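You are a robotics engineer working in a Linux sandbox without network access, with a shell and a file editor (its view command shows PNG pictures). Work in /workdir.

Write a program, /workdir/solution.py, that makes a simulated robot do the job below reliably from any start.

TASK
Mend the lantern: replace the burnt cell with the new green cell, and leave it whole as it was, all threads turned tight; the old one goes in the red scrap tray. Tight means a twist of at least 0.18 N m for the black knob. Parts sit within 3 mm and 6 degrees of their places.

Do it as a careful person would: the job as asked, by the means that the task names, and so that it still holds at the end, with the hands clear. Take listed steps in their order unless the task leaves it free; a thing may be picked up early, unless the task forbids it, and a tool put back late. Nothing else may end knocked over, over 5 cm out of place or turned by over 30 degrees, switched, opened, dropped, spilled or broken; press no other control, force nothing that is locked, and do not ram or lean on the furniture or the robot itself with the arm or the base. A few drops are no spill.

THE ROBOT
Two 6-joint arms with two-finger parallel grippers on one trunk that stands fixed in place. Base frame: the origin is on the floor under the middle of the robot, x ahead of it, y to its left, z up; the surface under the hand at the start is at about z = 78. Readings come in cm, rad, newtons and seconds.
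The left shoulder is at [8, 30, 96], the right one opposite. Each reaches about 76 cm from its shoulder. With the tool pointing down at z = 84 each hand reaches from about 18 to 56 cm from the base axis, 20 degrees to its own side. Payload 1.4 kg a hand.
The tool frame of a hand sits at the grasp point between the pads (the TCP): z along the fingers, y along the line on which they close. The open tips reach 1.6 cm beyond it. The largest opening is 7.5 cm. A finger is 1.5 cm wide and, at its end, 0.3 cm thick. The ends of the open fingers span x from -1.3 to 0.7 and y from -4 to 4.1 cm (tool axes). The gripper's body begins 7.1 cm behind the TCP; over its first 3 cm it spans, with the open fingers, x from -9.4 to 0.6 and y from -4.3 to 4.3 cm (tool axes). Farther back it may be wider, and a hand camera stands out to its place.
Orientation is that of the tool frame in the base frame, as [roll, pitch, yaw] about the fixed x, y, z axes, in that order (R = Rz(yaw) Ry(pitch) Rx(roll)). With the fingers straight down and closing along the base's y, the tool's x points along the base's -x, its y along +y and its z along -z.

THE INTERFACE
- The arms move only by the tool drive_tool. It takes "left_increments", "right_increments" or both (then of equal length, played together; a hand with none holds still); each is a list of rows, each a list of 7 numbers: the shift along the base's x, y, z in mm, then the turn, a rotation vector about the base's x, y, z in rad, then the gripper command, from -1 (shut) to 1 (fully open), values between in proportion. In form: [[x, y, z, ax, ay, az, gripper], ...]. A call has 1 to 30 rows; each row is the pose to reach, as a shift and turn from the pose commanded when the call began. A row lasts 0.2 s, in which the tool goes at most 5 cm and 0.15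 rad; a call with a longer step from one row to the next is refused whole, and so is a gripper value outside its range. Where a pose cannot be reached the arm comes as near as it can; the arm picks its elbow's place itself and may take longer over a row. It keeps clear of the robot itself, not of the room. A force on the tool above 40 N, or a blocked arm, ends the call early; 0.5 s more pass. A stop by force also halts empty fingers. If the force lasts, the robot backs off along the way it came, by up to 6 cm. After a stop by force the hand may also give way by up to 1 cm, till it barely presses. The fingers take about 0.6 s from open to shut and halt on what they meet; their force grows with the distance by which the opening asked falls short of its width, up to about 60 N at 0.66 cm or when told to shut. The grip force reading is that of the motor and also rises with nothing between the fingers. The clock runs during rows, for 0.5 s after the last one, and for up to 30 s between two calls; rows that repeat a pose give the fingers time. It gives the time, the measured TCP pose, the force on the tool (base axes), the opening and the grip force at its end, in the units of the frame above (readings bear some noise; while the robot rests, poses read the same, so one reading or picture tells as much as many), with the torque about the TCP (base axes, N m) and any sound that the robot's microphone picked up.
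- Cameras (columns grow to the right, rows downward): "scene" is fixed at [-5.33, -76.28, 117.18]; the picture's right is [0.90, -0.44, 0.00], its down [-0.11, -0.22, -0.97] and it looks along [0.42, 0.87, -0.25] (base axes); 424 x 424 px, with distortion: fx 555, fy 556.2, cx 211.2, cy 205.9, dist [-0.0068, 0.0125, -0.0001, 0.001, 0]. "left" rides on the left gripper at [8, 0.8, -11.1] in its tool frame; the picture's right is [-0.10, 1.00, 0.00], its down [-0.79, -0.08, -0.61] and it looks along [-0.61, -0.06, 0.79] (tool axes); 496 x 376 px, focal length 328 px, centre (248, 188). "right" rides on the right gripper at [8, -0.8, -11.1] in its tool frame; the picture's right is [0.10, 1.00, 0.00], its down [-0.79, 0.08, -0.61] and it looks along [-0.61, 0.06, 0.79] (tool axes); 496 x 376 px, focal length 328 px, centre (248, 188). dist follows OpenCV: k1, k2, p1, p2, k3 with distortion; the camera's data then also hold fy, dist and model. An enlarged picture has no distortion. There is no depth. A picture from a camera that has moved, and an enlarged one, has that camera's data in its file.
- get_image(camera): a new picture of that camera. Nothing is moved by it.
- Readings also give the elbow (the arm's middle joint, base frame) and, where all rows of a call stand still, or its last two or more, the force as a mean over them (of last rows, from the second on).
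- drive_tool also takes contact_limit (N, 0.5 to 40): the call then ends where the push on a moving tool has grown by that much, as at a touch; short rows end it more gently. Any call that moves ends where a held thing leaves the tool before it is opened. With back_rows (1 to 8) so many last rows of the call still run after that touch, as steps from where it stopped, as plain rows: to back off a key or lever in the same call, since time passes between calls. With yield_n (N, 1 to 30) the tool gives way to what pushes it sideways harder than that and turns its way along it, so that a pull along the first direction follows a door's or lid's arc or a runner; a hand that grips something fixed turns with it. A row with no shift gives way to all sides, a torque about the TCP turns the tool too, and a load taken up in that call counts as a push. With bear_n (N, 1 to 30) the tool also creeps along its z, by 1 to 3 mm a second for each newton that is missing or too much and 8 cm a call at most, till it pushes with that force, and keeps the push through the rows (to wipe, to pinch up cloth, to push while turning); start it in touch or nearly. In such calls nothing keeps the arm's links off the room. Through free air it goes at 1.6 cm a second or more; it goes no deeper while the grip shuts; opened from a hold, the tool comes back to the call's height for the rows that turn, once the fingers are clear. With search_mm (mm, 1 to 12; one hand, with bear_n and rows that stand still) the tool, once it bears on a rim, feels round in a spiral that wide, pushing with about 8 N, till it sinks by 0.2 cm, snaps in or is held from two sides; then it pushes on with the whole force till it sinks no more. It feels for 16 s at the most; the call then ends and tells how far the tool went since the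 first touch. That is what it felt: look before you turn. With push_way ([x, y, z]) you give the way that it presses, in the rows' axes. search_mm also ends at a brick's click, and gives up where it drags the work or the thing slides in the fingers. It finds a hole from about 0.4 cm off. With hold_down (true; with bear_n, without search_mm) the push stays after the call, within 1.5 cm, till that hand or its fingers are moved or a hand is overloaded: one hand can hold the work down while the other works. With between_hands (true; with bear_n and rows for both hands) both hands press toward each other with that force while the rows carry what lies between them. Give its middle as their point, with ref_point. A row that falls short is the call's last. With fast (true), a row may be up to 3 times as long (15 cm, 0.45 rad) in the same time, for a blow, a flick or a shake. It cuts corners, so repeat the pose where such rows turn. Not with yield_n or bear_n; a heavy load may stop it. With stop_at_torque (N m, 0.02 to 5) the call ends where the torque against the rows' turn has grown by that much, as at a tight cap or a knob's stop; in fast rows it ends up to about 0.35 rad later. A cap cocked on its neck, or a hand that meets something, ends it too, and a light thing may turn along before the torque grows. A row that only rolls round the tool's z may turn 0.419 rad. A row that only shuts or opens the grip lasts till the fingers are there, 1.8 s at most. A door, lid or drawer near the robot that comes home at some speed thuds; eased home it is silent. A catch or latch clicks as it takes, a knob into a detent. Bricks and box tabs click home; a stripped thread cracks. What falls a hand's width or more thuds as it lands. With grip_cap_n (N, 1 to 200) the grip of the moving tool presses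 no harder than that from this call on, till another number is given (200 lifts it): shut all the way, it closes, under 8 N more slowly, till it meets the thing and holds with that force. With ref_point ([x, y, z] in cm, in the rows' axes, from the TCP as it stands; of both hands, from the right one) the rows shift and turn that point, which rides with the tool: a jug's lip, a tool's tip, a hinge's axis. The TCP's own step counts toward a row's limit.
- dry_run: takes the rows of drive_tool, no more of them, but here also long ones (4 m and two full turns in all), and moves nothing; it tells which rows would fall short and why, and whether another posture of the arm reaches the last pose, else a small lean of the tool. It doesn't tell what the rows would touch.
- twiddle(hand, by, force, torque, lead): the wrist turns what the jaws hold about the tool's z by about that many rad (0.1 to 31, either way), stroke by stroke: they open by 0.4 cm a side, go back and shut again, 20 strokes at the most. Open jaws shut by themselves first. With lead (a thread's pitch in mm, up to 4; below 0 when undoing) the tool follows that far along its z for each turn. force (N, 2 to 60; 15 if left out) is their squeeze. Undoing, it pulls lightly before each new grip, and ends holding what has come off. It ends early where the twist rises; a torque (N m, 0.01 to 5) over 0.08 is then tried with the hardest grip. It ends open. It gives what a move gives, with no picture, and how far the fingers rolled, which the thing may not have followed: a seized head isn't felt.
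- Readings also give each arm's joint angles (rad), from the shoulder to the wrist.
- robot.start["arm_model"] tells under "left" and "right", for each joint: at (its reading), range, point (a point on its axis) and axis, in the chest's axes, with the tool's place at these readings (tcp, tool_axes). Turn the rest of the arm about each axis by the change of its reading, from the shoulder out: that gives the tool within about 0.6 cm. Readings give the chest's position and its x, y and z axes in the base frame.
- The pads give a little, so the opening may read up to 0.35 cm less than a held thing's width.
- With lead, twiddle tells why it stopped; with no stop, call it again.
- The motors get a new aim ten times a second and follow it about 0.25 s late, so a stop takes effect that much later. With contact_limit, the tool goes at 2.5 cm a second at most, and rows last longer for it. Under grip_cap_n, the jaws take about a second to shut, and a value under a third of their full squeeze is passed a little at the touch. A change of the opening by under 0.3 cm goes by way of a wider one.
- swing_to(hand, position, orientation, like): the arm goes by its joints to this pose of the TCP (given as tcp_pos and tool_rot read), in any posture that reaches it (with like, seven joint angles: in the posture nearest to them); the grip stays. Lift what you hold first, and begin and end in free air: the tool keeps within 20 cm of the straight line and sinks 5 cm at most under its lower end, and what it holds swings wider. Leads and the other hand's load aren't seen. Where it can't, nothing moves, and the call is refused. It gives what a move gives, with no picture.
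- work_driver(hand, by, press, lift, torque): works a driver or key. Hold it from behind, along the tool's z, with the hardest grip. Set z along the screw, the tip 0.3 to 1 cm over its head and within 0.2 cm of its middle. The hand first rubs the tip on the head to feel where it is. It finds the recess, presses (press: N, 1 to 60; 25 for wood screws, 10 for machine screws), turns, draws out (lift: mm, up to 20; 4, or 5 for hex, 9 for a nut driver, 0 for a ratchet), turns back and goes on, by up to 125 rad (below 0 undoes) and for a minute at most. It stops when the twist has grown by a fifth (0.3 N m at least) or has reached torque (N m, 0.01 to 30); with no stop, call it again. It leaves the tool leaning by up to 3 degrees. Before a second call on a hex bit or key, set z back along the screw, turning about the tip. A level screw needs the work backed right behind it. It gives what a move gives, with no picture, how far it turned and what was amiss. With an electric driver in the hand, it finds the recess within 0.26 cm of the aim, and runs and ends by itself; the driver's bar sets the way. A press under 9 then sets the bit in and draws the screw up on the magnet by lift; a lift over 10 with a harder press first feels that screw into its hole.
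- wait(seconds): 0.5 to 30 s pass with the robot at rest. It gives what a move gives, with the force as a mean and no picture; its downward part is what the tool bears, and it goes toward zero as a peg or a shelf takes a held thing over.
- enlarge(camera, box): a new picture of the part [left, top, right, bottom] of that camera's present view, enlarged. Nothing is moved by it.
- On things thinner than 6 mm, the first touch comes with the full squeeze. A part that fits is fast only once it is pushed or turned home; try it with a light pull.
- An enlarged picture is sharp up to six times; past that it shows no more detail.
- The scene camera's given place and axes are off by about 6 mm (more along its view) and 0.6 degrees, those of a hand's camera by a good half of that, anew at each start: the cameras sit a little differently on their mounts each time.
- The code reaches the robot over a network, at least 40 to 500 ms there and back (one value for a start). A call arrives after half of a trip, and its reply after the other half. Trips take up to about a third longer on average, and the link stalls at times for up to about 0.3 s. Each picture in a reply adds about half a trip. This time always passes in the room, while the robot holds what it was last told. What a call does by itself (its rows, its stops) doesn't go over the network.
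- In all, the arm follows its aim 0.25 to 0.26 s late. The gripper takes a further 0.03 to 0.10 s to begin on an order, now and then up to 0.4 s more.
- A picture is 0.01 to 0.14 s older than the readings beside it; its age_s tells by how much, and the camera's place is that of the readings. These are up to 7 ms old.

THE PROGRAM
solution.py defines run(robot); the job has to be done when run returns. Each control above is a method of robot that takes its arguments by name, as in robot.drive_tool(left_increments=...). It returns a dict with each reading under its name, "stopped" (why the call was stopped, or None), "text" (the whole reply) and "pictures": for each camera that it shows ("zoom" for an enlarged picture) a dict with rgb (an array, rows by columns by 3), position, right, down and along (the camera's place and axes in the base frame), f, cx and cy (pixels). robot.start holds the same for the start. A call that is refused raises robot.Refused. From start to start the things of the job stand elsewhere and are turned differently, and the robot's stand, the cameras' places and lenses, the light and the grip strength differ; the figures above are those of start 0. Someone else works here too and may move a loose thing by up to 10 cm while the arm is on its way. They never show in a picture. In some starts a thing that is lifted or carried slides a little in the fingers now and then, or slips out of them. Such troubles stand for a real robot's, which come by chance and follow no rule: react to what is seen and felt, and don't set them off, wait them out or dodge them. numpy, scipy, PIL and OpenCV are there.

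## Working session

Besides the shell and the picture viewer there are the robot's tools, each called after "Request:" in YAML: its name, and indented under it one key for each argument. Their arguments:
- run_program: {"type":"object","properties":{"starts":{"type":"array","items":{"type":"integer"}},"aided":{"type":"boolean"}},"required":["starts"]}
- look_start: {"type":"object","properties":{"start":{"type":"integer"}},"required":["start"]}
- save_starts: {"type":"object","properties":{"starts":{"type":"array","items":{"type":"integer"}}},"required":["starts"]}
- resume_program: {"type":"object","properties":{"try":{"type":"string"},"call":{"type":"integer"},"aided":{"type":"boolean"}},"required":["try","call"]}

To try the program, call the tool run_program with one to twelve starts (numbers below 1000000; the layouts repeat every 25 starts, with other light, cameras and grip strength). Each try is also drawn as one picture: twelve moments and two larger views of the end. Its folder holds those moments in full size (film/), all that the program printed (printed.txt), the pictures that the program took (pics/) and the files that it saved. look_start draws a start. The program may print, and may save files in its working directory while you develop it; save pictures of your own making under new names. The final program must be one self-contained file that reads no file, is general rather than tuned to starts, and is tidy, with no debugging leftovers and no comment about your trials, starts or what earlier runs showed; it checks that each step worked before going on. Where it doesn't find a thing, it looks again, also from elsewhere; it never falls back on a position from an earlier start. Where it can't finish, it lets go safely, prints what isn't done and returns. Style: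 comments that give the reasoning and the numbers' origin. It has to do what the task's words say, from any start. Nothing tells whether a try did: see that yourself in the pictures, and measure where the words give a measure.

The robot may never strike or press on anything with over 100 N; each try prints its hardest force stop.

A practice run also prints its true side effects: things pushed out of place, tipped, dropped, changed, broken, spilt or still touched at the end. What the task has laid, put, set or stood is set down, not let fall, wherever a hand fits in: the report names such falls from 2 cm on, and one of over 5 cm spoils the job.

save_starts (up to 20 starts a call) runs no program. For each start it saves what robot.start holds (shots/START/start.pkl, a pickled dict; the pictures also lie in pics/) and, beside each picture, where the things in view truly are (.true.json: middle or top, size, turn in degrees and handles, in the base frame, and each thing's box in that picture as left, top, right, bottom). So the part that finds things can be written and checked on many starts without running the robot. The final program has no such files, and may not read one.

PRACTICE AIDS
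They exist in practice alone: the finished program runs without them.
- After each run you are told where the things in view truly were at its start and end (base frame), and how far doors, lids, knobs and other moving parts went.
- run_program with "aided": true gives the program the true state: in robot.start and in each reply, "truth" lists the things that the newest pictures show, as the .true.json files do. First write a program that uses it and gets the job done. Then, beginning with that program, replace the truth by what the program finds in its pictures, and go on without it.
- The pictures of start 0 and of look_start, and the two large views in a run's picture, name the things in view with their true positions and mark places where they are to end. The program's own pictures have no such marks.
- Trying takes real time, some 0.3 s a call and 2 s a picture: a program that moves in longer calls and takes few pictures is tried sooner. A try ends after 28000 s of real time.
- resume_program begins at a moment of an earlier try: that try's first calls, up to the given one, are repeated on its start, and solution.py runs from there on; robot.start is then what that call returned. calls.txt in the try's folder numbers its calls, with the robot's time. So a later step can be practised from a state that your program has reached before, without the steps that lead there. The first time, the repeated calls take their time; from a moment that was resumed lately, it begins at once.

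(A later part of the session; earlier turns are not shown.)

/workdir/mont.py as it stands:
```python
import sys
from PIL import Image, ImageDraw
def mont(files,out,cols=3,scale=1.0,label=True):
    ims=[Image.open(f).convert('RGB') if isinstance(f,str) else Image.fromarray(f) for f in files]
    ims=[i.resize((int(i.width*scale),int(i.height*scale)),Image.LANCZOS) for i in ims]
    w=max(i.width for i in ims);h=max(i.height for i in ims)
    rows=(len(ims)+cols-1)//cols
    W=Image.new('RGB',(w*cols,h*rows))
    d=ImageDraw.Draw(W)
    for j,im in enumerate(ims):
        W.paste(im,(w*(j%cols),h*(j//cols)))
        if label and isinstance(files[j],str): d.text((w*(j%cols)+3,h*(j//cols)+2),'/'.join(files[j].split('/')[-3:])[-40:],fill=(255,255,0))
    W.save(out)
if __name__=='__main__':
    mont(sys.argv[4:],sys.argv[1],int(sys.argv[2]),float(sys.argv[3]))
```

Request:
run_program:
  starts: [13]

```text
start 13: the program ran to its end; ended at 19 s after 9 calls; force stops 0; side effects: ln body tipped; ln body was pushed out of place; picture: runs/007_start13/film.png
truly, at the start (base frame, cm): green cell middle [27.0, 2.0, 82.0], turned -70.0 degrees; light tower middle [38.5, 10.0, 86.9], turned -90.0 degrees; lantern globe middle [38.5, 10.0, 88.5], turned -90.0 degrees; lantern hat middle [38.5, 10.0, 91.4], turned -90.0 degrees; black knob middle [38.5, 10.0, 93.4], turned -90.0 degrees; lantern body middle [38.5, 10.0, 86.2], turned -90.0 degrees; red scrap tray middle [43.1, -9.3, 80.5], turned 154.0 degrees; grey rework board middle [37.5, 10.0, 79.5], turned -90.0 degrees; battery middle [45.1, -53.0, 79.3], turned 3.0 degrees; green press button middle [64.6, -24.1, 85.7], slid to -0.0 (shut 0.0, open 0.5); thin nylon block middle [65.5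, -32.8, 84.0], turned -78.0 degrees; battery middle [49.7, -53.0, 79.3], turned 6.0 degrees; battery middle [38.7, -55.4, 79.3], turned 174.0 degrees; battery middle [28.8, -53.0, 79.3], turned -4.0 degrees; lantern leaflet middle [62.5, 10.0, 91.3], turned -90.0 degrees; battery tray middle [41.5, -60.0, 79.1], turned -90.0 degrees
truly, at the end (base frame, cm): green cell middle [27.0, 2.0, 82.0], turned -70.0 degrees; light tower middle [42.6, 0.3, 84.4], turned -140.0 degrees; lantern globe middle [43.0, -1.1, 84.9], turned -140.0 degrees; lantern hat middle [43.9, -3.8, 85.6], turned -140.0 degrees; lantern body middle [42.4, 1.0, 84.2], turned -140.0 degrees; red scrap tray middle [43.1, -9.3, 80.5], turned 154.0 degrees; grey rework board middle [37.5, 10.0, 79.5], turned -90.0 degrees; battery middle [45.1, -53.0, 79.3], turned 3.0 degrees; driver board middle [36.2, -53.2, 78.6], turned to -0.0 degrees (shut 0.0, open 170.0); green press button middle [64.6, -24.1, 85.7], slid to -0.0 (shut 0.0, open 0.5); thin nylon block middle [65.5, -32.8, 84.0], turned -78.0 degrees; lantern leaflet middle [62.5, 10.0, 91.3], turned -90.0 degrees; battery middle [49.7, -53.0, 79.3], turned 6.0 degrees; battery middle [38.7, -55.4, 79.3], turned 174.0 degrees; battery middle [28.8, -53.0, 79.3], turned -4.0 degrees; driver board middle [42.7, -55.2, 78.6], turned to 0.0 degrees (shut 0.0, open 170.0)
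truly, parts that move: green press button slides from 0 (shut) to 5 (open) mm: -0 at the start, -0 to -0 on the way, -0 at the end; driver board turns from 0 (shut) to 170 (open) degrees: -0 at the start, -0 to -0 on the way, -0 at the end; driver board turns from 0 (shut) to 170 (open) degrees: -0 at the start, -0 to -0 on the way, -0 at the end; driver board turns from 0 (shut) to 170 (open) degrees: 0 at the start, 0 to 0 on the way, 0 at the end
 t 2.4 at [33.6  30.58 98.72] err [-0.1   0.07 -0.76] [ 0.61  1.32 -0.03] F [-0.1, -0.6, -1.9] [0.04, -0.02, 0.01] gap 7.51 0.1 None []
 t 6.6 at [37.94  0.43 93.9 ] err [-0.06  0.43  1.9 ] [-0.9  -1.93 -0.43] F [-5.5, 5.7, 2.8] [0.2, -0.07, -0.02] gap 7.51 0.2 None []
 t 11.1 at [39.07 -1.05 91.73] err [ 1.07 -1.05 -0.27] [-2.07 -2.04  0.35] F [6.9, -7.9, 2.8] [0.03, -0.09, -0.06] gap 7.51 0.0 None []
 t 14.1 at [37.79 -0.26 92.57] err [-0.21 -0.26  0.57] [-0.81 -0.55 -1.54] F [-8.2, 6.6, -2.0] [-0.05, 0.02, -0.07] gap 2.63 0.0 None []
 t 18.7 at [37.69 -0.22 91.08] err [-0.31 -0.22 -0.92] [ 0.64  1.26 -1.47] F [6.4, -5.7, 1.4] [0.01, 0.05, -0.04] gap 2.63 0.0 None []
```

```bash
cd /workdir; d=$(ls -d runs/* | tail -1); echo $d; python3 mont.py m.png 4 1.0 $(ls $d/pics/*.png | grep -v 000_)
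```

```text
runs/007_start13
```

View /workdir/m.png

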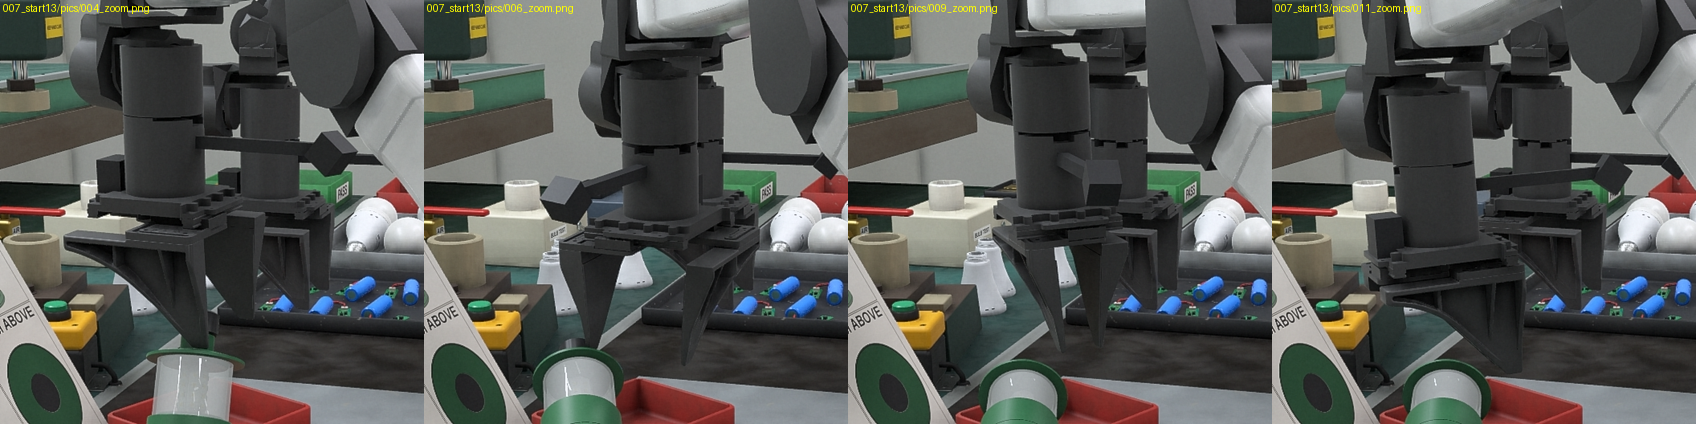

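```bash
cd /workdir; cat > src/arm1.py <<'E'
import numpy as np, time, pickle
from scipy.spatial.transform import Rotation as Rot
np.set_printoptions(precision=2,suppress=True,linewidth=200)
DOWN=np.array([[-1,0,0],[0,1,0],[0,0,-1.]])
Z=np.array([0,0,1.])
def rot(v):
    v=np.asarray(v,float);a=np.linalg.norm(v)
    if a<1e-12: return np.eye(3)
    x,y,z=v/a;K=np.array([[0,-z,y],[z,0,-x],[-y,x,0]])
    return np.eye(3)+np.sin(a)*K+(1-np.cos(a))*K@K
def rv(R): return Rot.from_matrix(R).as_rotvec()
def ori(yaw=0,lean=0):
    return rot([0,0,np.radians(yaw)])@rot([0,-np.radians(lean),0])@DOWN
class Kin:
    def __init__(s,m,chest):
        J=[0,1,3,4,5,6]
        s.at=np.array(m['at'])[J];s.rng=np.array(m['range'])[J];s.pt=np.array(m['point'])[J]+chest
        s.ax=np.array(m['axis'])[J];s.ax/=np.linalg.norm(s.ax,axis=1)[:,None]
        s.tcp=np.array(m['tcp'])+chest
        u,_,v=np.linalg.svd(np.array(m['tool_axes']).T);s.R=u@v
    def fk(s,q):
        R=np.eye(3);t=np.zeros(3);pts=[];axs=[]
        for j in range(6):
            pts.append(R@s.pt[j]+t);axs.append(R@s.ax[j])
            Rj=rot(s.ax[j]*(q[j]-s.at[j]))
            t=t+R@(s.pt[j]-Rj@s.pt[j]);R=R@Rj
        p=R@s.tcp+t;axs=np.array(axs)
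        return p,R@s.R,np.vstack([np.cross(axs,p-np.array(pts)).T,axs.T])
    def ik(s,p,R,q):
        q=np.array(q,float);W=np.array([1,1,1,20,20,20.])
        for i in range(40):
            pp,RR,J=s.fk(q);e=np.r_[p-pp,rv(R@RR.T)]*W
            if np.linalg.norm(e)<1e-3: break
            J=J*W[:,None];d=np.linalg.solve(J.T@J+.05*np.eye(6),J.T@e)
            q=np.clip(q+d*min(1,.4/np.abs(d).max()),s.rng[:,0],s.rng[:,1])
        return q,np.linalg.norm(e)
KP=np.array([80,80,80,10,10,10.])
class A:
    def __init__(s,robot,h='left',model=None):
        s.r=robot;s.last=robot.start;s.log=[];s.h=h;s.g=1
        s.k=Kin((model or robot.start['arm_model'])[h],np.array([0,0,96.]))
        s.cp,s.cR=s.pose();s.q=np.array(s.last[h+'_joint angles'])[[0,1,3,4,5,6]]
        s.b=np.array([[-8,-18,-18,-14,-14,-14],[8,18,18,14,14,14]])*1e-3
        s.off=np.zeros(6)
    def pose(s):
        return np.array(s.last[s.h+'_tcp_pos']),Rot.from_euler('xyz',s.last[s.h+'_tool_rot']).as_matrix()
    def joints(s):
        s.q=s.k.ik(*s.pose(),s.q)[0];return s.q
    def send(s,poses,**kw):
        out=[];pp,pR=s.cp,s.cR
        for p,R in poses:
            w=rv(R@pR.T);n=max(1,int(np.ceil(max(np.linalg.norm(p-pp)/4.8,np.linalg.norm(w)/.145))))
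            out+=[(pp+(p-pp)*k/n,rot(w*k/n)@pR) for k in range(1,n+1)];pp,pR=p,R
        for i in range(0,len(out),30):
            part=out[i:i+30]
            rows=[[float(x) for x in(*((p-s.cp)*10),*rv(R@s.cR.T),s.g)] for p,R in part]
            s.last=s.r.drive_tool(**{s.h+'_increments':rows},**kw);s.cp,s.cR=part[-1]
    def follow(s,poses,w=None,hold=2,learn=True,tag=''):
        q0=q=s.joints().copy();cmds=[]
        for p,R in poses:
            qn,e=s.k.ik(p,R,q)
            if e>.05: print('unreachable',p,e)
            d=qn-q
            s.off=np.where(d>4e-4,s.b[1],np.where(d<-4e-4,s.b[0],s.off));q=qn
            qc=q+s.off
            if w is not None:
                J=s.k.fk(q)[2].copy();J[:3]/=100;qc=qc+J.T@w/KP
            cmds.append(s.k.fk(qc)[:2])
        s.send(cmds+[cmds[-1]]*hold)
        qm=s.joints();e=qc-qm
        if learn and w is None:
            for j in range(6):
                if abs(qm[j]-q0[j])>.004 and s.off[j]*(qm[j]-q0[j])>0:
                    i=int(s.off[j]>0);s.b[i,j]+=.7*(e[j]-s.b[i,j])
        mp,mR=s.pose();l=s.last;h=s.h
        print(tag,'t',l['t'],'at',mp,'err',mp-p,np.degrees(rv(mR@R.T)).round(1),'e',(e*1e3).round(0),'F',l.get(h+'_mean force',l[h+'_wrist_force']),l[h+'_ft_torque'],'gap',l[h+'_finger_gap'],l[h+'_grip_force'],l['stopped'] or '',[x for x in l['text'].split('\n') if not x.startswith(('left_','right_','chest','t:','left joints'))] or '')
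        s.log.append(dict(qc=qc,q=qm.copy(),q0=q0,w=w,r={k:v for k,v in l.items() if k!='pictures'}))
    def move(s,p,R,speed=2,**kw):
        p=np.array(p,float);p0,R0=s.pose();w=rv(R@R0.T)
        n=max(1,int(np.ceil(max(np.linalg.norm(p-p0)/speed,np.linalg.norm(w)/.1))))
        f=np.arange(1,n+1)/n
        if n>2: f=np.r_[f[:-1],1-.4/n,1-.1/n,1]
        s.follow([(p0+(p-p0)*k,rot(w*k)@R0) for k in f],**kw)
    def fine(s,p,R,n=2):
        for i in range(n): s.move(p,R)
    def grip(s,g,**kw):
        s.g=g;s.send([(s.cp,s.cR)],**kw);print('grip',s.last['t'],s.last[s.h+'_finger_gap'],s.last[s.h+'_grip_force'])
    def truth(s,names=('knob','hat','body')):
        r=s.r.get_image(camera=s.h)
        print('    ',*[f"{t['name']} {t.get('centre')} {t.get('yaw')} {t.get('tilt')} |" for t in r.get('truth',[]) if any(n in t['name'] for n in names)])
        return r
E
cat src/arm1.py - > solution.py <<'E'
def run(robot):
    a=A(robot)
    L=np.array([38.5,20,0])
    a.move(a.cp+[-3,0,11],ori(-10,20))
    R=ori(-50,20)
    a.fine(L+[0,0,98],R)
    a.truth()
    P=L+[0,0,93.7]
    a.fine(P,R,3)
    a.truth()
    print(a.b*1e3)
    a.grip(-1,grip_cap_n=60)
    a.truth()
    for f in (5,10,15,20):
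        a.follow([(P,R)],w=np.array([0,0,-f,0,0,0]))
    a.truth()
    for k in range(1,9):
        a.follow([(P,rot(Z*np.radians(3*k))@R)],w=np.array([0,0,-f,0,0,0]))
        if k%4==0:a.truth()
    a.follow([(P,rot(Z*np.radians(3*k))@R) for k in range(9,30)],w=np.array([0,0,-f,0,0,0]))
    a.truth()
    pickle.dump(a.log,open('log.pkl','wb'))
E
```

```text
(no output)
```

Request:
run_program:
  starts: [3]
  aided: true

```text
start 3: the program ran to its end; ended at 37 s after 27 calls; force stops 0; side effects: ln knob is still touched; picture: runs/008_start3/film.png
truly, at the start (base frame, cm): green cell middle [41.2, 13.2, 82.0], turned -117.0 degrees; light tower middle [38.5, 20.0, 86.9], turned -90.0 degrees; lantern globe middle [38.5, 20.0, 88.5], turned -90.0 degrees; lantern hat middle [38.5, 20.0, 91.4], turned -90.0 degrees; black knob middle [38.5, 20.0, 93.4], turned -90.0 degrees; red scrap tray top [36.6, -4.4, 79.2], turned 15.0 degrees; lantern body middle [38.5, 20.0, 86.2], turned -90.0 degrees; battery lead middle [38.4, -40.8, 79.1], turned to 0.0 degrees (shut 0.0, open 110.0); battery lead middle [37.5, -40.6, 79.0], turned to -0.0 degrees (shut 0.0, open 110.0); grey rework board middle [37.5, 20.0, 79.5], turned -90.0 degrees; battery lead middle [38.8, -41.6, 79.3], turned to 0.0 degrees (shut 0.0, open 110.0); battery middle [45.1, -43.0, 79.3], turned 3.0 degrees; battery middle [38.7, -45.4, 79.3], turned 174.0 degrees; driver board middle [42.7, -45.2, 78.6], turned to 0.0 degrees (shut 0.0, open 170.0); battery middle [49.7, -43.0, 79.3], turned 6.0 degrees; driver board middle [52.6, -44.8, 78.6], turned to -0.0 degrees (shut 0.0, open 170.0)
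truly, at the end (base frame, cm): green cell middle [41.2, 13.2, 82.0], turned -116.0 degrees; light tower middle [38.6, 20.0, 86.9], turned -87.0 degrees; lantern globe middle [38.6, 20.0, 88.5], turned -87.0 degrees; lantern hat middle [38.6, 20.0, 91.4], turned -87.0 degrees; black knob middle [38.6, 20.0, 93.5], turned -2.0 degrees; red scrap tray top [36.6, -4.4, 79.2], turned 15.0 degrees; lantern body middle [38.6, 20.0, 86.2], turned -87.0 degrees; battery lead middle [38.4, -40.8, 79.1], turned to 0.0 degrees (shut 0.0, open 110.0); battery lead middle [37.5, -40.6, 79.0], turned to -0.0 degrees (shut 0.0, open 110.0); battery lead middle [38.8, -41.6, 79.3], turned to 0.0 degrees (shut 0.0, open 110.0); grey rework board middle [37.5, 20.0, 79.5], turned -90.0 degrees; battery middle [45.1, -43.0, 79.3], turned 3.0 degrees; battery middle [38.7, -45.4, 79.3], turned 174.0 degrees; driver board middle [42.7, -45.2, 78.6], turned to 0.0 degrees (shut 0.0, open 170.0); battery middle [49.7, -43.0, 79.3], turned 6.0 degrees; driver board middle [52.6, -44.8, 78.6], turned to -0.0 degrees (shut 0.0, open 170.0)
truly, parts that move: battery lead turns from 0 (shut) to 110 (open) degrees: 0 at the start, 0 to 0 on the way, 0 at the end; battery lead turns from 0 (shut) to 110 (open) degrees: -0 at the start, -0 to -0 on the way, -0 at the end; battery lead turns from 0 (shut) to 110 (open) degrees: 0 at the start, 0 to 0 on the way, 0 at the end; driver board turns from 0 (shut) to 170 (open) degrees: 0 at the start, 0 to 0 on the way, 0 at the end; driver board turns from 0 (shut) to 170 (open) degrees: -0 at the start, -0 to -0 on the way, -0 at the end; driver board turns from 0 (shut) to 170 (open) degrees: -0 at the start, -0 to -0 on the way, -0 at the end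; driver board turns from 0 (shut) to 170 (open) degrees: 0 at the start, 0 to 0 on the way, 0 at the end
 -9. -10.] F [3.1, -1.12, 6.06] [0.19, -0.02, 0.06] gap 2.69 53.8  
 t 17.0 at [38.43 20.08 93.47] err [-0.07  0.08 -0.23] [ 0.3  0.5 -0.2] e [ 2. 44. 21. 43. 18. -6.] F [-3.75, 0.18, 7.66] [-0.06, -0.28, 0.04] gap 2.69 54.2  
 t 18.4 at [38.3  20.02 93.45] err [-0.2   0.02 -0.25] [ 0.2  0.4 -0.2] e [ 0. 39. 59. 41. -2. 14.] F [1.16, -0.55, 13.96] [0.25, -0.2, -0.06] gap 2.69 53.9  
 t 19.7 at [38.19 20.15 93.4 ] err [-0.31  0.15 -0.3 ] [ 0.2  0.8 -0. ] e [-4. 58. 48. 76.  3. 15.] F [-1.51, -0.42, 12.76] [0.19, -0.35, 0.01] gap 2.69 53.8  
     lantern hat [38.5, 20.1, 91.4] -90.0 0 | black knob [38.5, 20.1, 93.4] -90.0 0 | lantern body [38.5, 20.1, 86.2] -90.0 0 |
 t 21.4 at [38.28 20.01 93.4 ] err [-0.22  0.01 -0.3 ] [ 0.5  0.7 -1.2] e [-1. 53. 54. 51. 27. 31.] F [-1.72, 0.62, 12.83] [-0.01, -0.33, -0.22] gap 2.69 54.0  
 t 22.7 at [38.26 20.12 93.38] err [-0.24  0.12 -0.32] [ 0.1  0.4 -0.8] e [-4. 60. 73. 63. 29. 28.] F [1.17, -0.84, 17.64] [0.19, -0.12, -0.21] gap 2.69 54.4  
 t 24.1 at [38.28 19.94 93.43] err [-0.22 -0.06 -0.27] [ 0.3  0.5 -0.9] e [-3. 57. 51. 60. 24. 25.] F [-1.68, 0.81, 13.53] [-0.02, -0.24, -0.23] gap 2.69 54.1  
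 t 25.4 at [38.36 20.09 93.43] err [-0.14  0.09 -0.27] [ 0.2  0.6 -0.8] e [-3. 54. 54. 60. 27. 28.] F [-0.92, -0.05, 13.83] [0.14, -0.29, -0.16] gap 2.69 54.6  
     lantern hat [38.5, 20.1, 91.4] -88.0 0 | black knob [38.5, 20.1, 93.4] -79.0 0 | lantern body [38.5, 20.1, 86.2] -89.0 0 |
 t 27.1 at [38.23 19.91 93.4 ] err [-0.27 -0.09 -0.3 ] [ 0.1  0.4 -0.6] e [-2. 60. 75. 69. 23. 18.] F [2.41, -0.64, 18.56] [0.11, 0.11, -0.15] gap 2.69 54.0  
 t 28.4 at [38.33 20.05 93.44] err [-0.17  0.05 -0.26] [-0.1  0.4 -0.7] e [-3. 59. 49. 69. 28. 25.] F [-1.11, -0.48, 14.0] [0.14, -0.23, -0.16] gap 2.69 54.1  
 t 29.8 at [38.3  19.86 93.47] err [-0.2  -0.14 -0.23] [-0.1  0.5 -0.8] e [-1. 57. 52. 67. 24. 22.] F [0.38, -0.37, 13.86] [0.02, -0.15, -0.14] gap 2.69 54.5  
 t 31.1 at [38.34 19.99 93.47] err [-0.16 -0.01 -0.23] [-0.2  0.7 -0.4] e [-3. 56. 55. 66. 25. 19.] F [1.58, -1.18, 14.47] [0.18, -0.22, -0.15] gap 2.69 53.9  
     lantern hat [38.6, 20.1, 91.4] -87.0 0 | black knob [38.6, 20.1, 93.4] -66.0 0 | lantern body [38.5, 20.1, 86.2] -88.0 0 |
 t 36.8 at [38.37 19.58 93.36] err [-0.13 -0.42 -0.34] [-1.6  1.2 -0.1] e [ 6. 80. 55. 58. 19. 11.] F [-2.28, 1.73, 16.58] [-0.35, -0.15, -0.07] gap 2.67 54.3  
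     lantern hat [38.6, 20.0, 91.4] -87.0 0 | black knob [38.6, 20.0, 93.5] -2.0 0 | lantern body [38.6, 20.0, 86.2] -87.0 0 |
```

```bash
cd /workdir; d=$(ls -d runs/* | tail -1); echo $d; head -22 $d/printed.txt
```

```text
runs/008_start3
 t 2.7 at [36.47 30.19 99.26] err [-0.26  0.08 -0.15] [0.1 0.6 0.1] e [ -7. -17.  13.   9. -16. -14.] F [4.12, -0.65, 1.78] [0.04, -0.04, 0.06] gap 7.5 0.1  
 t 5.8 at [38.49 19.77 97.87] err [-0.01 -0.23 -0.13] [-0.1  0.3 -0.2] e [  3.  11. -14.  13. -14. -16.] F [-4.6, 1.33, -2.63] [0.04, -0.01, 0.06] gap 7.5 0.1  
 t 7.2 at [38.6  20.08 97.89] err [ 0.1   0.08 -0.11] [ 0.3 -0.1 -0.3] e [ -7. -20.  13. -11.  10.  -9.] F [3.91, -1.17, 1.15] [-0.06, 0.07, 0.03] gap 7.5 0.2  
     lantern hat [38.5, 20.0, 91.4] -90.0 0 | black knob [38.5, 20.0, 93.4] -90.0 0 | lantern body [38.5, 20.0, 86.2] -90.0 0 |
 t 9.6 at [38.52 20.05 93.73] err [0.02 0.05 0.03] [ 0.  -0.1  0.2] e [ -6.  15.  13. -11. -16.  12.] F [0.02, -0.61, 2.11] [0.05, 0.04, -0.01] gap 7.5 0.1  
 t 11.0 at [38.47 19.89 93.58] err [-0.03 -0.11 -0.12] [ 0.   0.1 -0.3] e [  1.  11. -16.  14. -14.  -9.] F [-3.08, 0.55, -0.43] [0.07, -0.02, 0.06] gap 7.5 0.1  
 t 12.3 at [38.55 20.07 93.67] err [ 0.05  0.07 -0.03] [0.1 0.1 0.3] e [ -5. -22. -13.  12.   9.  10.] F [-0.4, -0.21, -2.02] [-0.09, -0.02, -0.09] gap 7.5 0.0  
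     lantern hat [38.5, 20.0, 91.4] -90.0 0 | black knob [38.5, 20.0, 93.4] -90.0 0 | lantern body [38.5, 20.0, 86.2] -90.0 0 |
[[ -5.51 -19.36 -15.51 -11.07 -14.17 -10.63]
 [  1.99  11.88  13.07  12.95  10.98  12.44]]
grip 14.0 2.69 53.9
     lantern hat [38.5, 20.1, 91.5] -90.0 0 | black knob [38.5, 20.1, 93.5] -90.0 0 | lantern body [38.5, 20.1, 86.2] -90.0 0 |
 t 15.7 at [38.39 20.03 93.61] err [-0.11  0.03 -0.09] [-0.  0. -0.] e [  2.   4.  23.  10.  -9. -10.] F [3.1, -1.12, 6.06] [0.19, -0.02, 0.06] gap 2.69 53.8  
 t 17.0 at [38.43 20.08 93.47] err [-0.07  0.08 -0.23] [ 0.3  0.5 -0.2] e [ 2. 44. 21. 43. 18. -6.] F [-3.75, 0.18, 7.66] [-0.06, -0.28, 0.04] gap 2.69 54.2  
 t 18.4 at [38.3  20.02 93.45] err [-0.2   0.02 -0.25] [ 0.2  0.4 -0.2] e [ 0. 39. 59. 41. -2. 14.] F [1.16, -0.55, 13.96] [0.25, -0.2, -0.06] gap 2.69 53.9  
 t 19.7 at [38.19 20.15 93.4 ] err [-0.31  0.15 -0.3 ] [ 0.2  0.8 -0. ] e [-4. 58. 48. 76.  3. 15.] F [-1.51, -0.42, 12.76] [0.19, -0.35, 0.01] gap 2.69 53.8  
     lantern hat [38.5, 20.1, 91.4] -90.0 0 | black knob [38.5, 20.1, 93.4] -90.0 0 | lantern body [38.5, 20.1, 86.2] -90.0 0 |
 t 21.4 at [38.28 20.01 93.4 ] err [-0.22  0.01 -0.3 ] [ 0.5  0.7 -1.2] e [-1. 53. 54. 51. 27. 31.] F [-1.72, 0.62, 12.83] [-0.01, -0.33, -0.22] gap 2.69 54.0  
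 t 22.7 at [38.26 20.12 93.38] err [-0.24  0.12 -0.32] [ 0.1  0.4 -0.8] e [-4. 60. 73. 63. 29. 28.] F [1.17, -0.84, 17.64] [0.19, -0.12, -0.21] gap 2.69 54.4  
 t 24.1 at [38.28 19.94 93.43] err [-0.22 -0.06 -0.27] [ 0.3  0.5 -0.9] e [-3. 57. 51. 60. 24. 25.] F [-1.68, 0.81, 13.53] [-0.02, -0.24, -0.23] gap 2.69 54.1  
 t 25.4 at [38.36 20.09 93.43] err [-0.14  0.09 -0.27] [ 0.2  0.6 -0.8] e [-3. 54. 54. 60. 27. 28.] F [-0.92, -0.05, 13.83] [0.14, -0.29, -0.16] gap 2.69 54.6  
     lantern hat [38.5, 20.1, 91.4] -88.0 0 | black knob [38.5, 20.1, 93.4] -79.0 0 | lantern body [38.5, 20.1, 86.2] -89.0 0 |
```

```bash
cd /workdir; cat src/arm1.py - > solution.py <<'E'
def T(r,n):
    return [t for t in r['truth'] if n in t['name'] and 'centre' in t][0]
def zoom(robot,c,half,cam='left'):
    p=robot.get_image(camera=cam)['pictures'][cam];d=np.array(c)-p['position'];z=d@p['along']
    u=p['cx']+p['f']*(d@p['right'])/z;v=p['cy']+p['f']*(d@p['down'])/z;h=p['f']*half/z;H,W=p['rgb'].shape[:2]
    w=h*W/H
    robot.enlarge(camera=cam,box=[max(0,int(u-w)),max(0,int(v-h)),min(W,int(u+w)),min(H,int(v+h))])
def run(robot):
    a=A(robot)
    L=np.array([38.5,20,0])
    a.move(a.cp+[-3,0,11],ori(-10,20))
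    a.move(L+[0,0,98],ori(-80,20))
    z=94.4
    for s in range(16):
        R=ori(-80,20);P=L+[0,0,z]
        a.fine(P,R,2)
        a.grip(-1,grip_cap_n=60 if s==0 else 25)
        w=np.array([0,0,-(20 if s==0 else 5),0,0,0])
        a.follow([(P,R)],w=w)
        a.follow([(P,rot(Z*np.radians(5*k))@R) for k in range(1,25)],w=w)
        R=ori(40,20)
        a.follow([(P,R)])
        r=a.truth();L[:2]=T(r,'body')['centre'][:2];z=T(r,'knob')['centre'][2]+1
        if s>1:
            a.move(P+[0,0,.6],R);r=a.truth()
            if T(r,'body')['foot_top_z'][0]<78.95 and T(r,'knob')['centre'][2]+1>z+.25: break
            a.move(P,R)
        a.grip(.15)
        a.follow([(P,rot(-Z*np.radians(7.5*k))@R) for k in range(1,17)])
    R=ori(-17,20)
    def park(p,dy,dz,top):
        a.move([*p[:2],top],a.pose()[1],speed=1);a.move([*p[:2],top],R);a.truth(N)
        zoom(robot,[*p[:2],top-3],6)
        a.move([38,20+dy,top],R);a.move([38,20+dy,p[2]-dz+1],R);a.move([38,20+dy,p[2]-dz],R);a.grip(.9);a.truth(N)
        a.move([38,20+dy,98],R);a.move([L[0]-1,L[1],98],R)
        r=a.truth(N);zoom(robot,L+[0,0,88],7)
        L[:2]=T(r,'body')['centre'][:2]
    N=('knob','hat','globe','tower','body','cell')
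    park(P,26,z-1-79.65,98)
    for zz,dy,dz,top in((93.4,18,11.5,98),(90,9,7.6,99)):
        P=L+[0,0,zz];a.grip(1);a.move(L+[0,0,97],R);a.fine(P,R,2);a.grip(-1,grip_cap_n=15);a.truth(N)
        park(P,dy,dz,top)
    pickle.dump((a.log,a.cp,a.cR),open('log.pkl','wb'))
E
```

```text
(no output)
```

Request:
run_program:
  starts: [3]
  aided: true

```text
start 3: the program crashed; ended at 418 s after 224 calls; force stops 1, the hardest at 51 N; side effects: ln body was pushed out of place; picture: runs/009_start3/film.png
truly, at the start (base frame, cm): green cell middle [41.2, 13.2, 82.0], turned -117.0 degrees; light tower middle [38.5, 20.0, 86.9], turned -90.0 degrees; lantern globe middle [38.5, 20.0, 88.5], turned -90.0 degrees; lantern hat middle [38.5, 20.0, 91.4], turned -90.0 degrees; black knob middle [38.5, 20.0, 93.4], turned -90.0 degrees; red scrap tray top [36.6, -4.4, 79.2], turned 15.0 degrees; lantern body middle [38.5, 20.0, 86.2], turned -90.0 degrees; battery lead middle [38.4, -40.8, 79.1], turned to 0.0 degrees (shut 0.0, open 110.0); battery lead middle [37.5, -40.6, 79.0], turned to -0.0 degrees (shut 0.0, open 110.0); grey rework board middle [37.5, 20.0, 79.5], turned -90.0 degrees; battery lead middle [38.8, -41.6, 79.3], turned to 0.0 degrees (shut 0.0, open 110.0); battery middle [45.1, -43.0, 79.3], turned 3.0 degrees; battery middle [38.7, -45.4, 79.3], turned 174.0 degrees; driver board middle [42.7, -45.2, 78.6], turned to 0.0 degrees (shut 0.0, open 170.0); battery middle [49.7, -43.0, 79.3], turned 6.0 degrees; driver board middle [52.6, -44.8, 78.6], turned to -0.0 degrees (shut 0.0, open 170.0)
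truly, at the end (base frame, cm): green cell middle [41.2, 13.2, 82.0], turned -117.0 degrees; light tower middle [35.4, 35.9, 86.9], turned -25.0 degrees; lantern globe middle [35.4, 36.0, 88.5], turned -23.0 degrees; lantern hat middle [35.5, 36.0, 91.4], turned -24.0 degrees; black knob middle [35.5, 35.9, 93.8], turned -69.0 degrees; red scrap tray top [36.6, -4.4, 79.2], turned 15.0 degrees; battery lead middle [38.4, -40.8, 79.1], turned to 0.0 degrees (shut 0.0, open 110.0); battery lead middle [37.5, -40.6, 79.0], turned to -0.0 degrees (shut 0.0, open 110.0); battery lead middle [38.8, -41.6, 79.3], turned to 0.0 degrees (shut 0.0, open 110.0); battery middle [45.1, -43.0, 79.3], turned 3.0 degrees; battery middle [38.7, -45.4, 79.3], turned 174.0 degrees; driver board middle [42.7, -45.2, 78.6], turned to 0.0 degrees (shut 0.0, open 170.0); battery middle [49.7, -43.0, 79.3], turned 6.0 degrees; driver board middle [52.6, -44.8, 78.6], turned to -0.0 degrees (shut 0.0, open 170.0); battery tray middle [41.5, -50.0, 79.1], turned -90.0 degrees; battery lead middle [52.5, -47.0, 78.9], turned to 0.0 degrees (shut 0.0, open 110.0)
truly, parts that move: battery lead turns from 0 (shut) to 110 (open) degrees: 0 at the start, 0 to 0 on the way, 0 at the end; battery lead turns from 0 (shut) to 110 (open) degrees: -0 at the start, -0 to -0 on the way, -0 at the end; battery lead turns from 0 (shut) to 110 (open) degrees: 0 at the start, 0 to 0 on the way, 0 at the end; driver board turns from 0 (shut) to 170 (open) degrees: 0 at the start, 0 to 0 on the way, 0 at the end; driver board turns from 0 (shut) to 170 (open) degrees: -0 at the start, -0 to -0 on the way, -0 at the end; battery lead turns from 0 (shut) to 110 (open) degrees: 0 at the start, 0 to 0 on the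 way, 0 at the end
readings are from after the stop); the commanded pose is now the measured one ['stops so far: 1, the hardest at 51 N', 'stopped in row 8 (left hand): the force on the tool passed its limit at 51 N (the readings are from after the stop); the commanded pose is now the measured one']
 t 411.6 at [37.31 36.8  93.54] err [-0.69 -1.2  11.64] [-1.9 -3.5 -0.6] e [   0.  272.  189. -399.   36.  -10.] F [-1.31, -0.08, 13.73] [-0.16, 0.25, -0.05] gap 2.74 11.8  ['stops so far: 1, the hardest at 51 N']
grip 412.9 7.14 0.9
     green cell [41.2, 13.2, 82.0] -117.0 0 | light tower [36.8, 35.1, 87.4] -24.0 10 | lantern globe [37.1, 34.9, 88.9] -23.0 10 | lantern hat [37.5, 34.6, 91.9] -23.0 10 | black knob [37.8, 34.4, 94.2] -69.0 10 | lantern body [36.7, 35.2, 86.7] -25.0 10 |
 t 416.0 at [ 44.8   39.32 111.63] err [ 6.8   1.32 13.63] [  4.5 -20.7  -0.4] e [  -1.  -20.  409. -339.    8.   -7.] F [-4.32, -1.79, -4.81] [-0.03, -0.09, 0.01] gap 7.14 0.0  ['stops so far: 1, the hardest at 51 N']
 t 417.2 at [ 44.31  38.34 121.08] err [ 8.41 15.24 23.08] [  5.9 -26.4  -1. ] e [ 463. -311. 1202. -476.  157.  449.] F [-4.0, -1.0, -3.1] [0.05, -0.15, -0.02] gap 7.14 0.1  ['left hand out of reach, approached as far as the arm can: row 2 (row 2: joint 4 at its end (1 is at the shoulder); short by 1.3 cm and 0.0 rad)', 'stops so far: 1, the hardest at 51 N']
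     green cell [41.2, 13.2, 82.0] -117.0 0 | light tower [35.4, 35.9, 86.9] -25.0 0 | lantern globe [35.4, 36.0, 88.5] -23.0 0 | lantern hat [35.5, 36.0, 91.4] -24.0 0 | black knob [35.5, 35.9, 93.8] -69.0 0 |
Traceback (most recent call last):
  File "solution.py", line 133, in run
    park(P,dy,dz,top)
    ~~~~^^^^^^^^^^^^^
  File "solution.py", line 127, in park
    r=a.truth(N);zoom(robot,L+[0,0,88],7)
                 ~~~~^^^^^^^^^^^^^^^^^^^^
  File "solution.py", line 98, in zoom
    robot.enlarge(camera=cam,box=[max(0,int(u-w)),max(0,int(v-h)),min(W,int(u+w)),min(H,int(v+h))])
    ~~~~~~~~~~~~~^^^^^^^^^^^^^^^^^^^^^^^^^^^^^^^^^^^^^^^^^^^^^^^^^^^^^^^^^^^^^^^^^^^^^^^^^^^^^^^^^^
Refused: -9 is not a number from 0 to 496
```

```bash
cd /workdir; d=$(ls -d runs/* | tail -1); echo $d; grep -v '^ t' $d/printed.txt | cut -c1-330; grep "\['" $d/printed.txt | cut -c1-300
```

```text
runs/009_start3
grip 11.0 2.69 53.6
     lantern hat [38.4, 20.0, 91.5] -89.0 0 | black knob [38.4, 20.0, 93.5] 30.0 0 | lantern body [38.4, 20.0, 86.2] -90.0 0 |
grip 21.5 4.26 0.1
grip 30.3 2.7 20.6
     lantern hat [38.5, 19.9, 91.5] -89.0 0 | black knob [38.5, 19.9, 93.5] 151.0 0 | lantern body [38.4, 19.9, 86.2] -89.0 0 |
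grip 40.4 4.3 0.0
grip 49.4 2.72 21.3
     lantern hat [38.5, 19.9, 91.5] -88.0 1 | black knob [38.5, 19.8, 93.6] -88.0 1 | lantern body [38.4, 19.9, 86.2] -88.0 1 |
     lantern hat [37.7, 20.3, 91.6] -88.0 3 | black knob [37.7, 20.2, 93.7] -87.0 3 | lantern body [37.4, 20.4, 86.4] -88.0 3 |
grip 62.5 4.3 0.1
grip 71.5 2.54 21.0
     lantern hat [37.0, 19.9, 91.6] -72.0 2 | black knob [37.0, 19.8, 93.7] 33.0 3 | lantern body [36.8, 20.0, 86.3] -72.0 2 |
     lantern hat [37.0, 20.0, 92.0] -72.0 3 | black knob [37.0, 19.9, 94.1] 34.0 3 | lantern body [36.8, 20.1, 86.7] -72.0 3 |
grip 84.8 4.3 0.2
grip 93.9 2.72 21.1
     lantern hat [36.9, 20.1, 91.5] -71.0 0 | black knob [36.9, 20.2, 93.6] 154.0 0 | lantern body [36.8, 20.2, 86.2] -71.0 0 |
     lantern hat [36.1, 20.4, 91.6] -71.0 2 | black knob [36.2, 20.5, 93.7] 154.0 2 | lantern body [35.9, 20.6, 86.3] -71.0 2 |
grip 107.0 4.29 0.0
grip 116.0 2.46 25.0
     lantern hat [35.7, 20.5, 91.5] -67.0 1 | black knob [35.7, 20.5, 93.7] -86.0 1 | lantern body [35.6, 20.5, 86.2] -68.0 1 |
     lantern hat [35.4, 19.7, 91.7] -71.0 4 | black knob [35.4, 19.7, 93.8] -95.0 4 | lantern body [35.6, 20.1, 86.4] -71.0 4 |
grip 130.4 4.34 0.0
grip 139.4 2.72 26.1
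     lantern hat [35.9, 20.6, 91.4] -70.0 0 | black knob [35.8, 20.6, 93.7] 26.0 0 | lantern body [35.8, 20.6, 86.2] -71.0 0 |
     lantern hat [35.5, 20.9, 91.5] -70.0 1 | black knob [35.6, 20.9, 93.7] 26.0 1 | lantern body [35.5, 21.0, 86.3] -70.0 1 |
grip 152.5 4.29 0.0
grip 161.3 2.75 20.6
     lantern hat [35.4, 20.8, 91.5] -70.0 1 | black knob [35.6, 20.8, 93.8] 143.0 1 | lantern body [35.5, 20.9, 86.3] -71.0 1 |
     lantern hat [34.9, 21.8, 92.4] -70.0 4 | black knob [35.0, 21.6, 94.6] 143.0 4 | lantern body [34.8, 22.1, 87.1] -71.0 4 |
grip 175.2 4.3 0.7
grip 185.0 0.0 9.7
     lantern hat [35.6, 24.4, 91.7] -100.0 5 | black knob [35.5, 24.5, 94.0] 119.0 5 | lantern body [35.7, 23.8, 86.5] -92.0 5 |
     lantern hat [35.3, 23.8, 91.6] -100.0 3 | black knob [35.3, 23.8, 93.9] 119.0 3 | lantern body [35.6, 23.5, 86.4] -92.0 3 |
grip 198.6 4.35 0.0
grip 208.9 0.0 7.9
     lantern hat [36.9, 26.8, 91.9] -53.0 17 | black knob [36.6, 27.4, 94.1] 159.0 17 | lantern body [37.4, 25.3, 86.9] -52.0 17 |
     lantern hat [38.2, 23.1, 91.4] -57.0 0 | black knob [38.2, 23.2, 93.7] 158.0 0 | lantern body [38.2, 23.2, 86.2] -53.0 0 |
grip 222.3 4.32 0.0
grip 232.3 0.02 0.2
     lantern hat [38.2, 23.2, 91.4] -56.0 0 | black knob [38.1, 23.1, 93.7] 162.0 0 | lantern body [38.1, 23.1, 86.2] -51.0 0 |
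     lantern hat [38.2, 23.2, 91.4] -56.0 0 | black knob [38.1, 23.1, 93.7] 162.0 0 | lantern body [38.1, 23.1, 86.2] -51.0 0 |
grip 245.9 4.26 0.1
grip 255.9 0.0 25.6
     lantern hat [37.7, 21.8, 91.8] -37.0 8 | black knob [37.9, 21.5, 94.0] 176.0 8 | lantern body [37.6, 22.5, 86.6] -37.0 8 |
     lantern hat [37.3, 22.3, 91.7] -37.0 5 | black knob [37.3, 22.2, 93.9] 175.0 5 | lantern body [37.3, 22.8, 86.5] -38.0 5 |
grip 269.8 4.35 0.0
grip 278.8 2.74 20.8
     lantern hat [37.2, 22.9, 91.6] -31.0 2 | black knob [37.3, 22.8, 93.8] -67.0 2 | lantern body [37.1, 23.0, 86.3] -30.0 2 |
     lantern hat [37.2, 22.9, 91.6] -31.0 2 | black knob [37.3, 22.8, 93.8] -67.0 2 | lantern body [37.1, 23.0, 86.3] -31.0 2 |
grip 291.9 4.3 0.2
grip 300.8 2.7 20.5
     lantern hat [37.0, 23.1, 91.5] -29.0 1 | black knob [37.0, 23.0, 93.8] 53.0 1 | lantern body [36.9, 23.1, 86.2] -29.0 1 |
     lantern hat [36.9, 23.0, 91.5] -28.0 1 | black knob [37.0, 23.0, 93.8] 53.0 1 | lantern body [36.9, 23.1, 86.2] -29.0 1 |
grip 314.0 4.29 0.0
grip 322.8 2.74 21.1
     lantern hat [36.9, 23.0, 91.5] -26.0 0 | black knob [36.9, 23.0, 93.8] 173.0 0 | lantern body [36.9, 23.1, 86.2] -27.0 0 |
     lantern hat [36.9, 23.0, 91.5] -26.0 0 | black knob [36.9, 23.0, 93.8] 173.0 0 | lantern body [36.9, 23.1, 86.2] -27.0 0 |
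grip 336.4 4.3 0.1
grip 345.1 2.7 20.6
     lantern hat [37.4, 23.2, 91.6] -23.0 2 | black knob [37.4, 23.3, 93.9] -66.0 2 | lantern body [37.2, 23.1, 86.3] -24.0 2 |
     lantern hat [37.3, 23.2, 91.6] -25.0 2 | black knob [37.4, 23.3, 93.9] -66.0 2 | lantern body [37.2, 23.2, 86.3] -25.0 2 |
grip 358.3 4.29 0.1
     green cell [41.2, 13.2, 82.0] -117.0 0 | light tower [36.9, 23.1, 86.9] -26.0 0 | lantern globe [36.9, 23.1, 88.5] -25.0 0 | lantern hat [36.9, 23.1, 91.4] -25.0 0 | black knob [36.9, 23.1, 93.8] -66.0 0 | lantern body [36.9, 23.1, 86.2] -26.0 0 |
grip 379.7 7.06 0.0
     green cell [41.2, 13.2, 82.0] -117.0 0 | light tower [36.9, 23.1, 86.9] -26.0 0 | lantern globe [36.9, 23.0, 88.5] -25.0 0 | lantern hat [36.9, 23.0, 91.4] -26.0 0 | black knob [36.9, 23.1, 93.8] -66.0 0 | lantern body [36.9, 23.1, 86.2] -26.0 0 |
     green cell [41.2, 13.2, 82.0] -117.0 0 | light tower [36.9, 23.1, 86.9] -26.0 0 | lantern globe [36.9, 23.0, 88.5] -25.0 0 | lantern hat [36.9, 23.0, 91.4] -26.0 0 | black knob [36.9, 23.1, 93.8] -66.0 0 | lantern body [36.9, 23.1, 86.2] -26.0 0 |
grip 389.7 7.49 0.1
grip 398.1 2.74 12.0
     green cell [41.2, 13.2, 82.0] -117.0 0 | light tower [37.0, 23.2, 86.9] -26.0 1 | lantern globe [37.0, 23.2, 88.5] -25.0 1 | lantern hat [37.0, 23.2, 91.5] -26.0 1 | black knob [37.0, 23.3, 93.9] -66.0 1 | lantern body [37.0, 23.2, 86.2] -26.0 1 |
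     green cell [41.2, 13.2, 82.0] -117.0 0 | light tower [37.5, 23.2, 90.9] -26.0 1 | lantern globe [37.5, 23.1, 92.5] -25.0 1 | lantern hat [37.5, 23.2, 95.4] -25.0 1 | black knob [37.4, 23.3, 97.8] -66.0 1 | lantern body [37.5, 23.2, 90.2] -25.0 1 |
grip 412.9 7.14 0.9
     green cell [41.2, 13.2, 82.0] -117.0 0 | light tower [36.8, 35.1, 87.4] -24.0 10 | lantern globe [37.1, 34.9, 88.9] -23.0 10 | lantern hat [37.5, 34.6, 91.9] -23.0 10 | black knob [37.8, 34.4, 94.2] -69.0 10 | lantern body [36.7, 35.2, 86.7] -25.0 10 |
     green cell [41.2, 13.2, 82.0] -117.0 0 | light tower [35.4, 35.9, 86.9] -25.0 0 | lantern globe [35.4, 36.0, 88.5] -23.0 0 | lantern hat [35.5, 36.0, 91.4] -24.0 0 | black knob [35.5, 35.9, 93.8] -69.0 0 |
Traceback (most recent call last):
  File "solution.py", line 133, in run
    park(P,dy,dz,top)
    ~~~~^^^^^^^^^^^^^
  File "solution.py", line 127, in park
    r=a.truth(N);zoom(robot,L+[0,0,88],7)
                 ~~~~^^^^^^^^^^^^^^^^^^^^
  File "solution.py", line 98, in zoom
    robot.enlarge(camera=cam,box=[max(0,int(u-w)),max(0,int(v-h)),min(W,int(u+w)),min(H,int(v+h))])
    ~~~~~~~~~~~~~^^^^^^^^^^^^^^^^^^^^^^^^^^^^^^^^^^^^^^^^^^^^^^^^^^^^^^^^^^^^^^^^^^^^^^^^^^^^^^^^^^
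Refused: -9 is not a number from 0 to 496
 t 127.0 at [37.04 20.48 95.53] err [0.24 0.28 0.33] [ 0.5 -0.1  0.2] e [  5. -18.  -8.   5. -19.  11.] F [-1.14, 1.55, -3.39] [-0.04, 0.02, -0.01] gap 0.0 41.2 stopped in row 3 (left hand): the held thing left the tool; the commanded pose is now the measured one ['stopped in row 3 (left hand): the 
 t 408.7 at [39.44 36.77 93.63] err [ 1.44 -1.23 10.73] [-2.8 -7.9 -1.2] e [   1.  232.  174. -271.   49.  -13.] F [-1.0, 0.1, 4.8] [-0.2, -0.17, 0.04] gap 2.77 13.0 stopped in row 8 (left hand): the force on the tool passed its limit at 51 N (the readings are from after the stop); the commanded pos
 t 411.6 at [37.31 36.8  93.54] err [-0.69 -1.2  11.64] [-1.9 -3.5 -0.6] e [   0.  272.  189. -399.   36.  -10.] F [-1.31, -0.08, 13.73] [-0.16, 0.25, -0.05] gap 2.74 11.8  ['stops so far: 1, the hardest at 51 N']
 t 416.0 at [ 44.8   39.32 111.63] err [ 6.8   1.32 13.63] [  4.5 -20.7  -0.4] e [  -1.  -20.  409. -339.    8.   -7.] F [-4.32, -1.79, -4.81] [-0.03, -0.09, 0.01] gap 7.14 0.0  ['stops so far: 1, the hardest at 51 N']
 t 417.2 at [ 44.31  38.34 121.08] err [ 8.41 15.24 23.08] [  5.9 -26.4  -1. ] e [ 463. -311. 1202. -476.  157.  449.] F [-4.0, -1.0, -3.1] [0.05, -0.15, -0.02] gap 7.14 0.1  ['left hand out of reach, approached as far as the arm can: row 2 (row 2: joint 4 at its end (1 is at the shoulder); short by
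```

```bash
cd /workdir; python3 - <<'E'
import pickle
for i in range(30):
    s=pickle.load(open(f'shots/{i}/start.pkl','rb'));p=s['pictures']
    if i in(2,7,9,16,21,23,13): print(i,{k:v for k,v in p['scene'].items() if k in('f','fy','cx','cy','dist','model')},[k for k in p['left'] if k in('dist','fy')],p['left']['cx'],p['left']['cy'])
E
d=runs/009_start3; ls $d/pics/*zoom.png; python3 - <<'E'
import cv2,glob,numpy as np
f=sorted(glob.glob('/workdir/runs/009_start3/pics/*zoom.png'))[:2]+['/workdir/runs/005_start0/pics/046_zoom.png','/workdir/runs/004_start14/pics/005_zoom.png']
from mont import mont
mont(f,'m.png',2,1.6)
E
```

```text
2 {'f': 527.6, 'cx': 211.2, 'cy': 205.9, 'fy': 528.7, 'dist': array([-0.0068,  0.0125, -0.0001,  0.001 ,  0.    ]), 'model': 'radial'} [] 248.0 188.0
7 {'f': 169.2, 'cx': 211.2, 'cy': 205.9, 'fy': 169.6, 'dist': array([-0.0068,  0.0125, -0.0001,  0.001 ,  0.    ]), 'model': 'radial'} [] 248.0 188.0
9 {'f': 219.1, 'cx': 211.2, 'cy': 205.9, 'fy': 219.6, 'dist': array([-0.0068,  0.0125, -0.0001,  0.001 ,  0.    ]), 'model': 'radial'} [] 248.0 188.0
13 {'f': 430.1, 'cx': 211.2, 'cy': 205.9, 'fy': 431.1, 'dist': array([-0.0068,  0.0125, -0.0001,  0.001 ,  0.    ]), 'model': 'radial'} [] 248.0 188.0
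16 {'f': 166.0, 'cx': 211.2, 'cy': 205.9, 'fy': 166.3, 'dist': array([-0.0068,  0.0125, -0.0001,  0.001 ,  0.    ]), 'model': 'radial'} [] 248.0 188.0
21 {'f': 183.5, 'cx': 211.2, 'cy': 205.9, 'fy': 183.9, 'dist': array([-0.0068,  0.0125, -0.0001,  0.001 ,  0.    ]), 'model': 'radial'} [] 248.0 188.0
23 {'f': 163.1, 'cx': 211.2, 'cy': 205.9, 'fy': 163.5, 'dist': array([-0.0068,  0.0125, -0.0001,  0.001 ,  0.    ]), 'model': 'radial'} [] 248.0 188.0
runs/009_start3/pics/229_zoom.png
runs/009_start3/pics/240_zoom.png
runs/009_start3/pics/252_zoom.png
```

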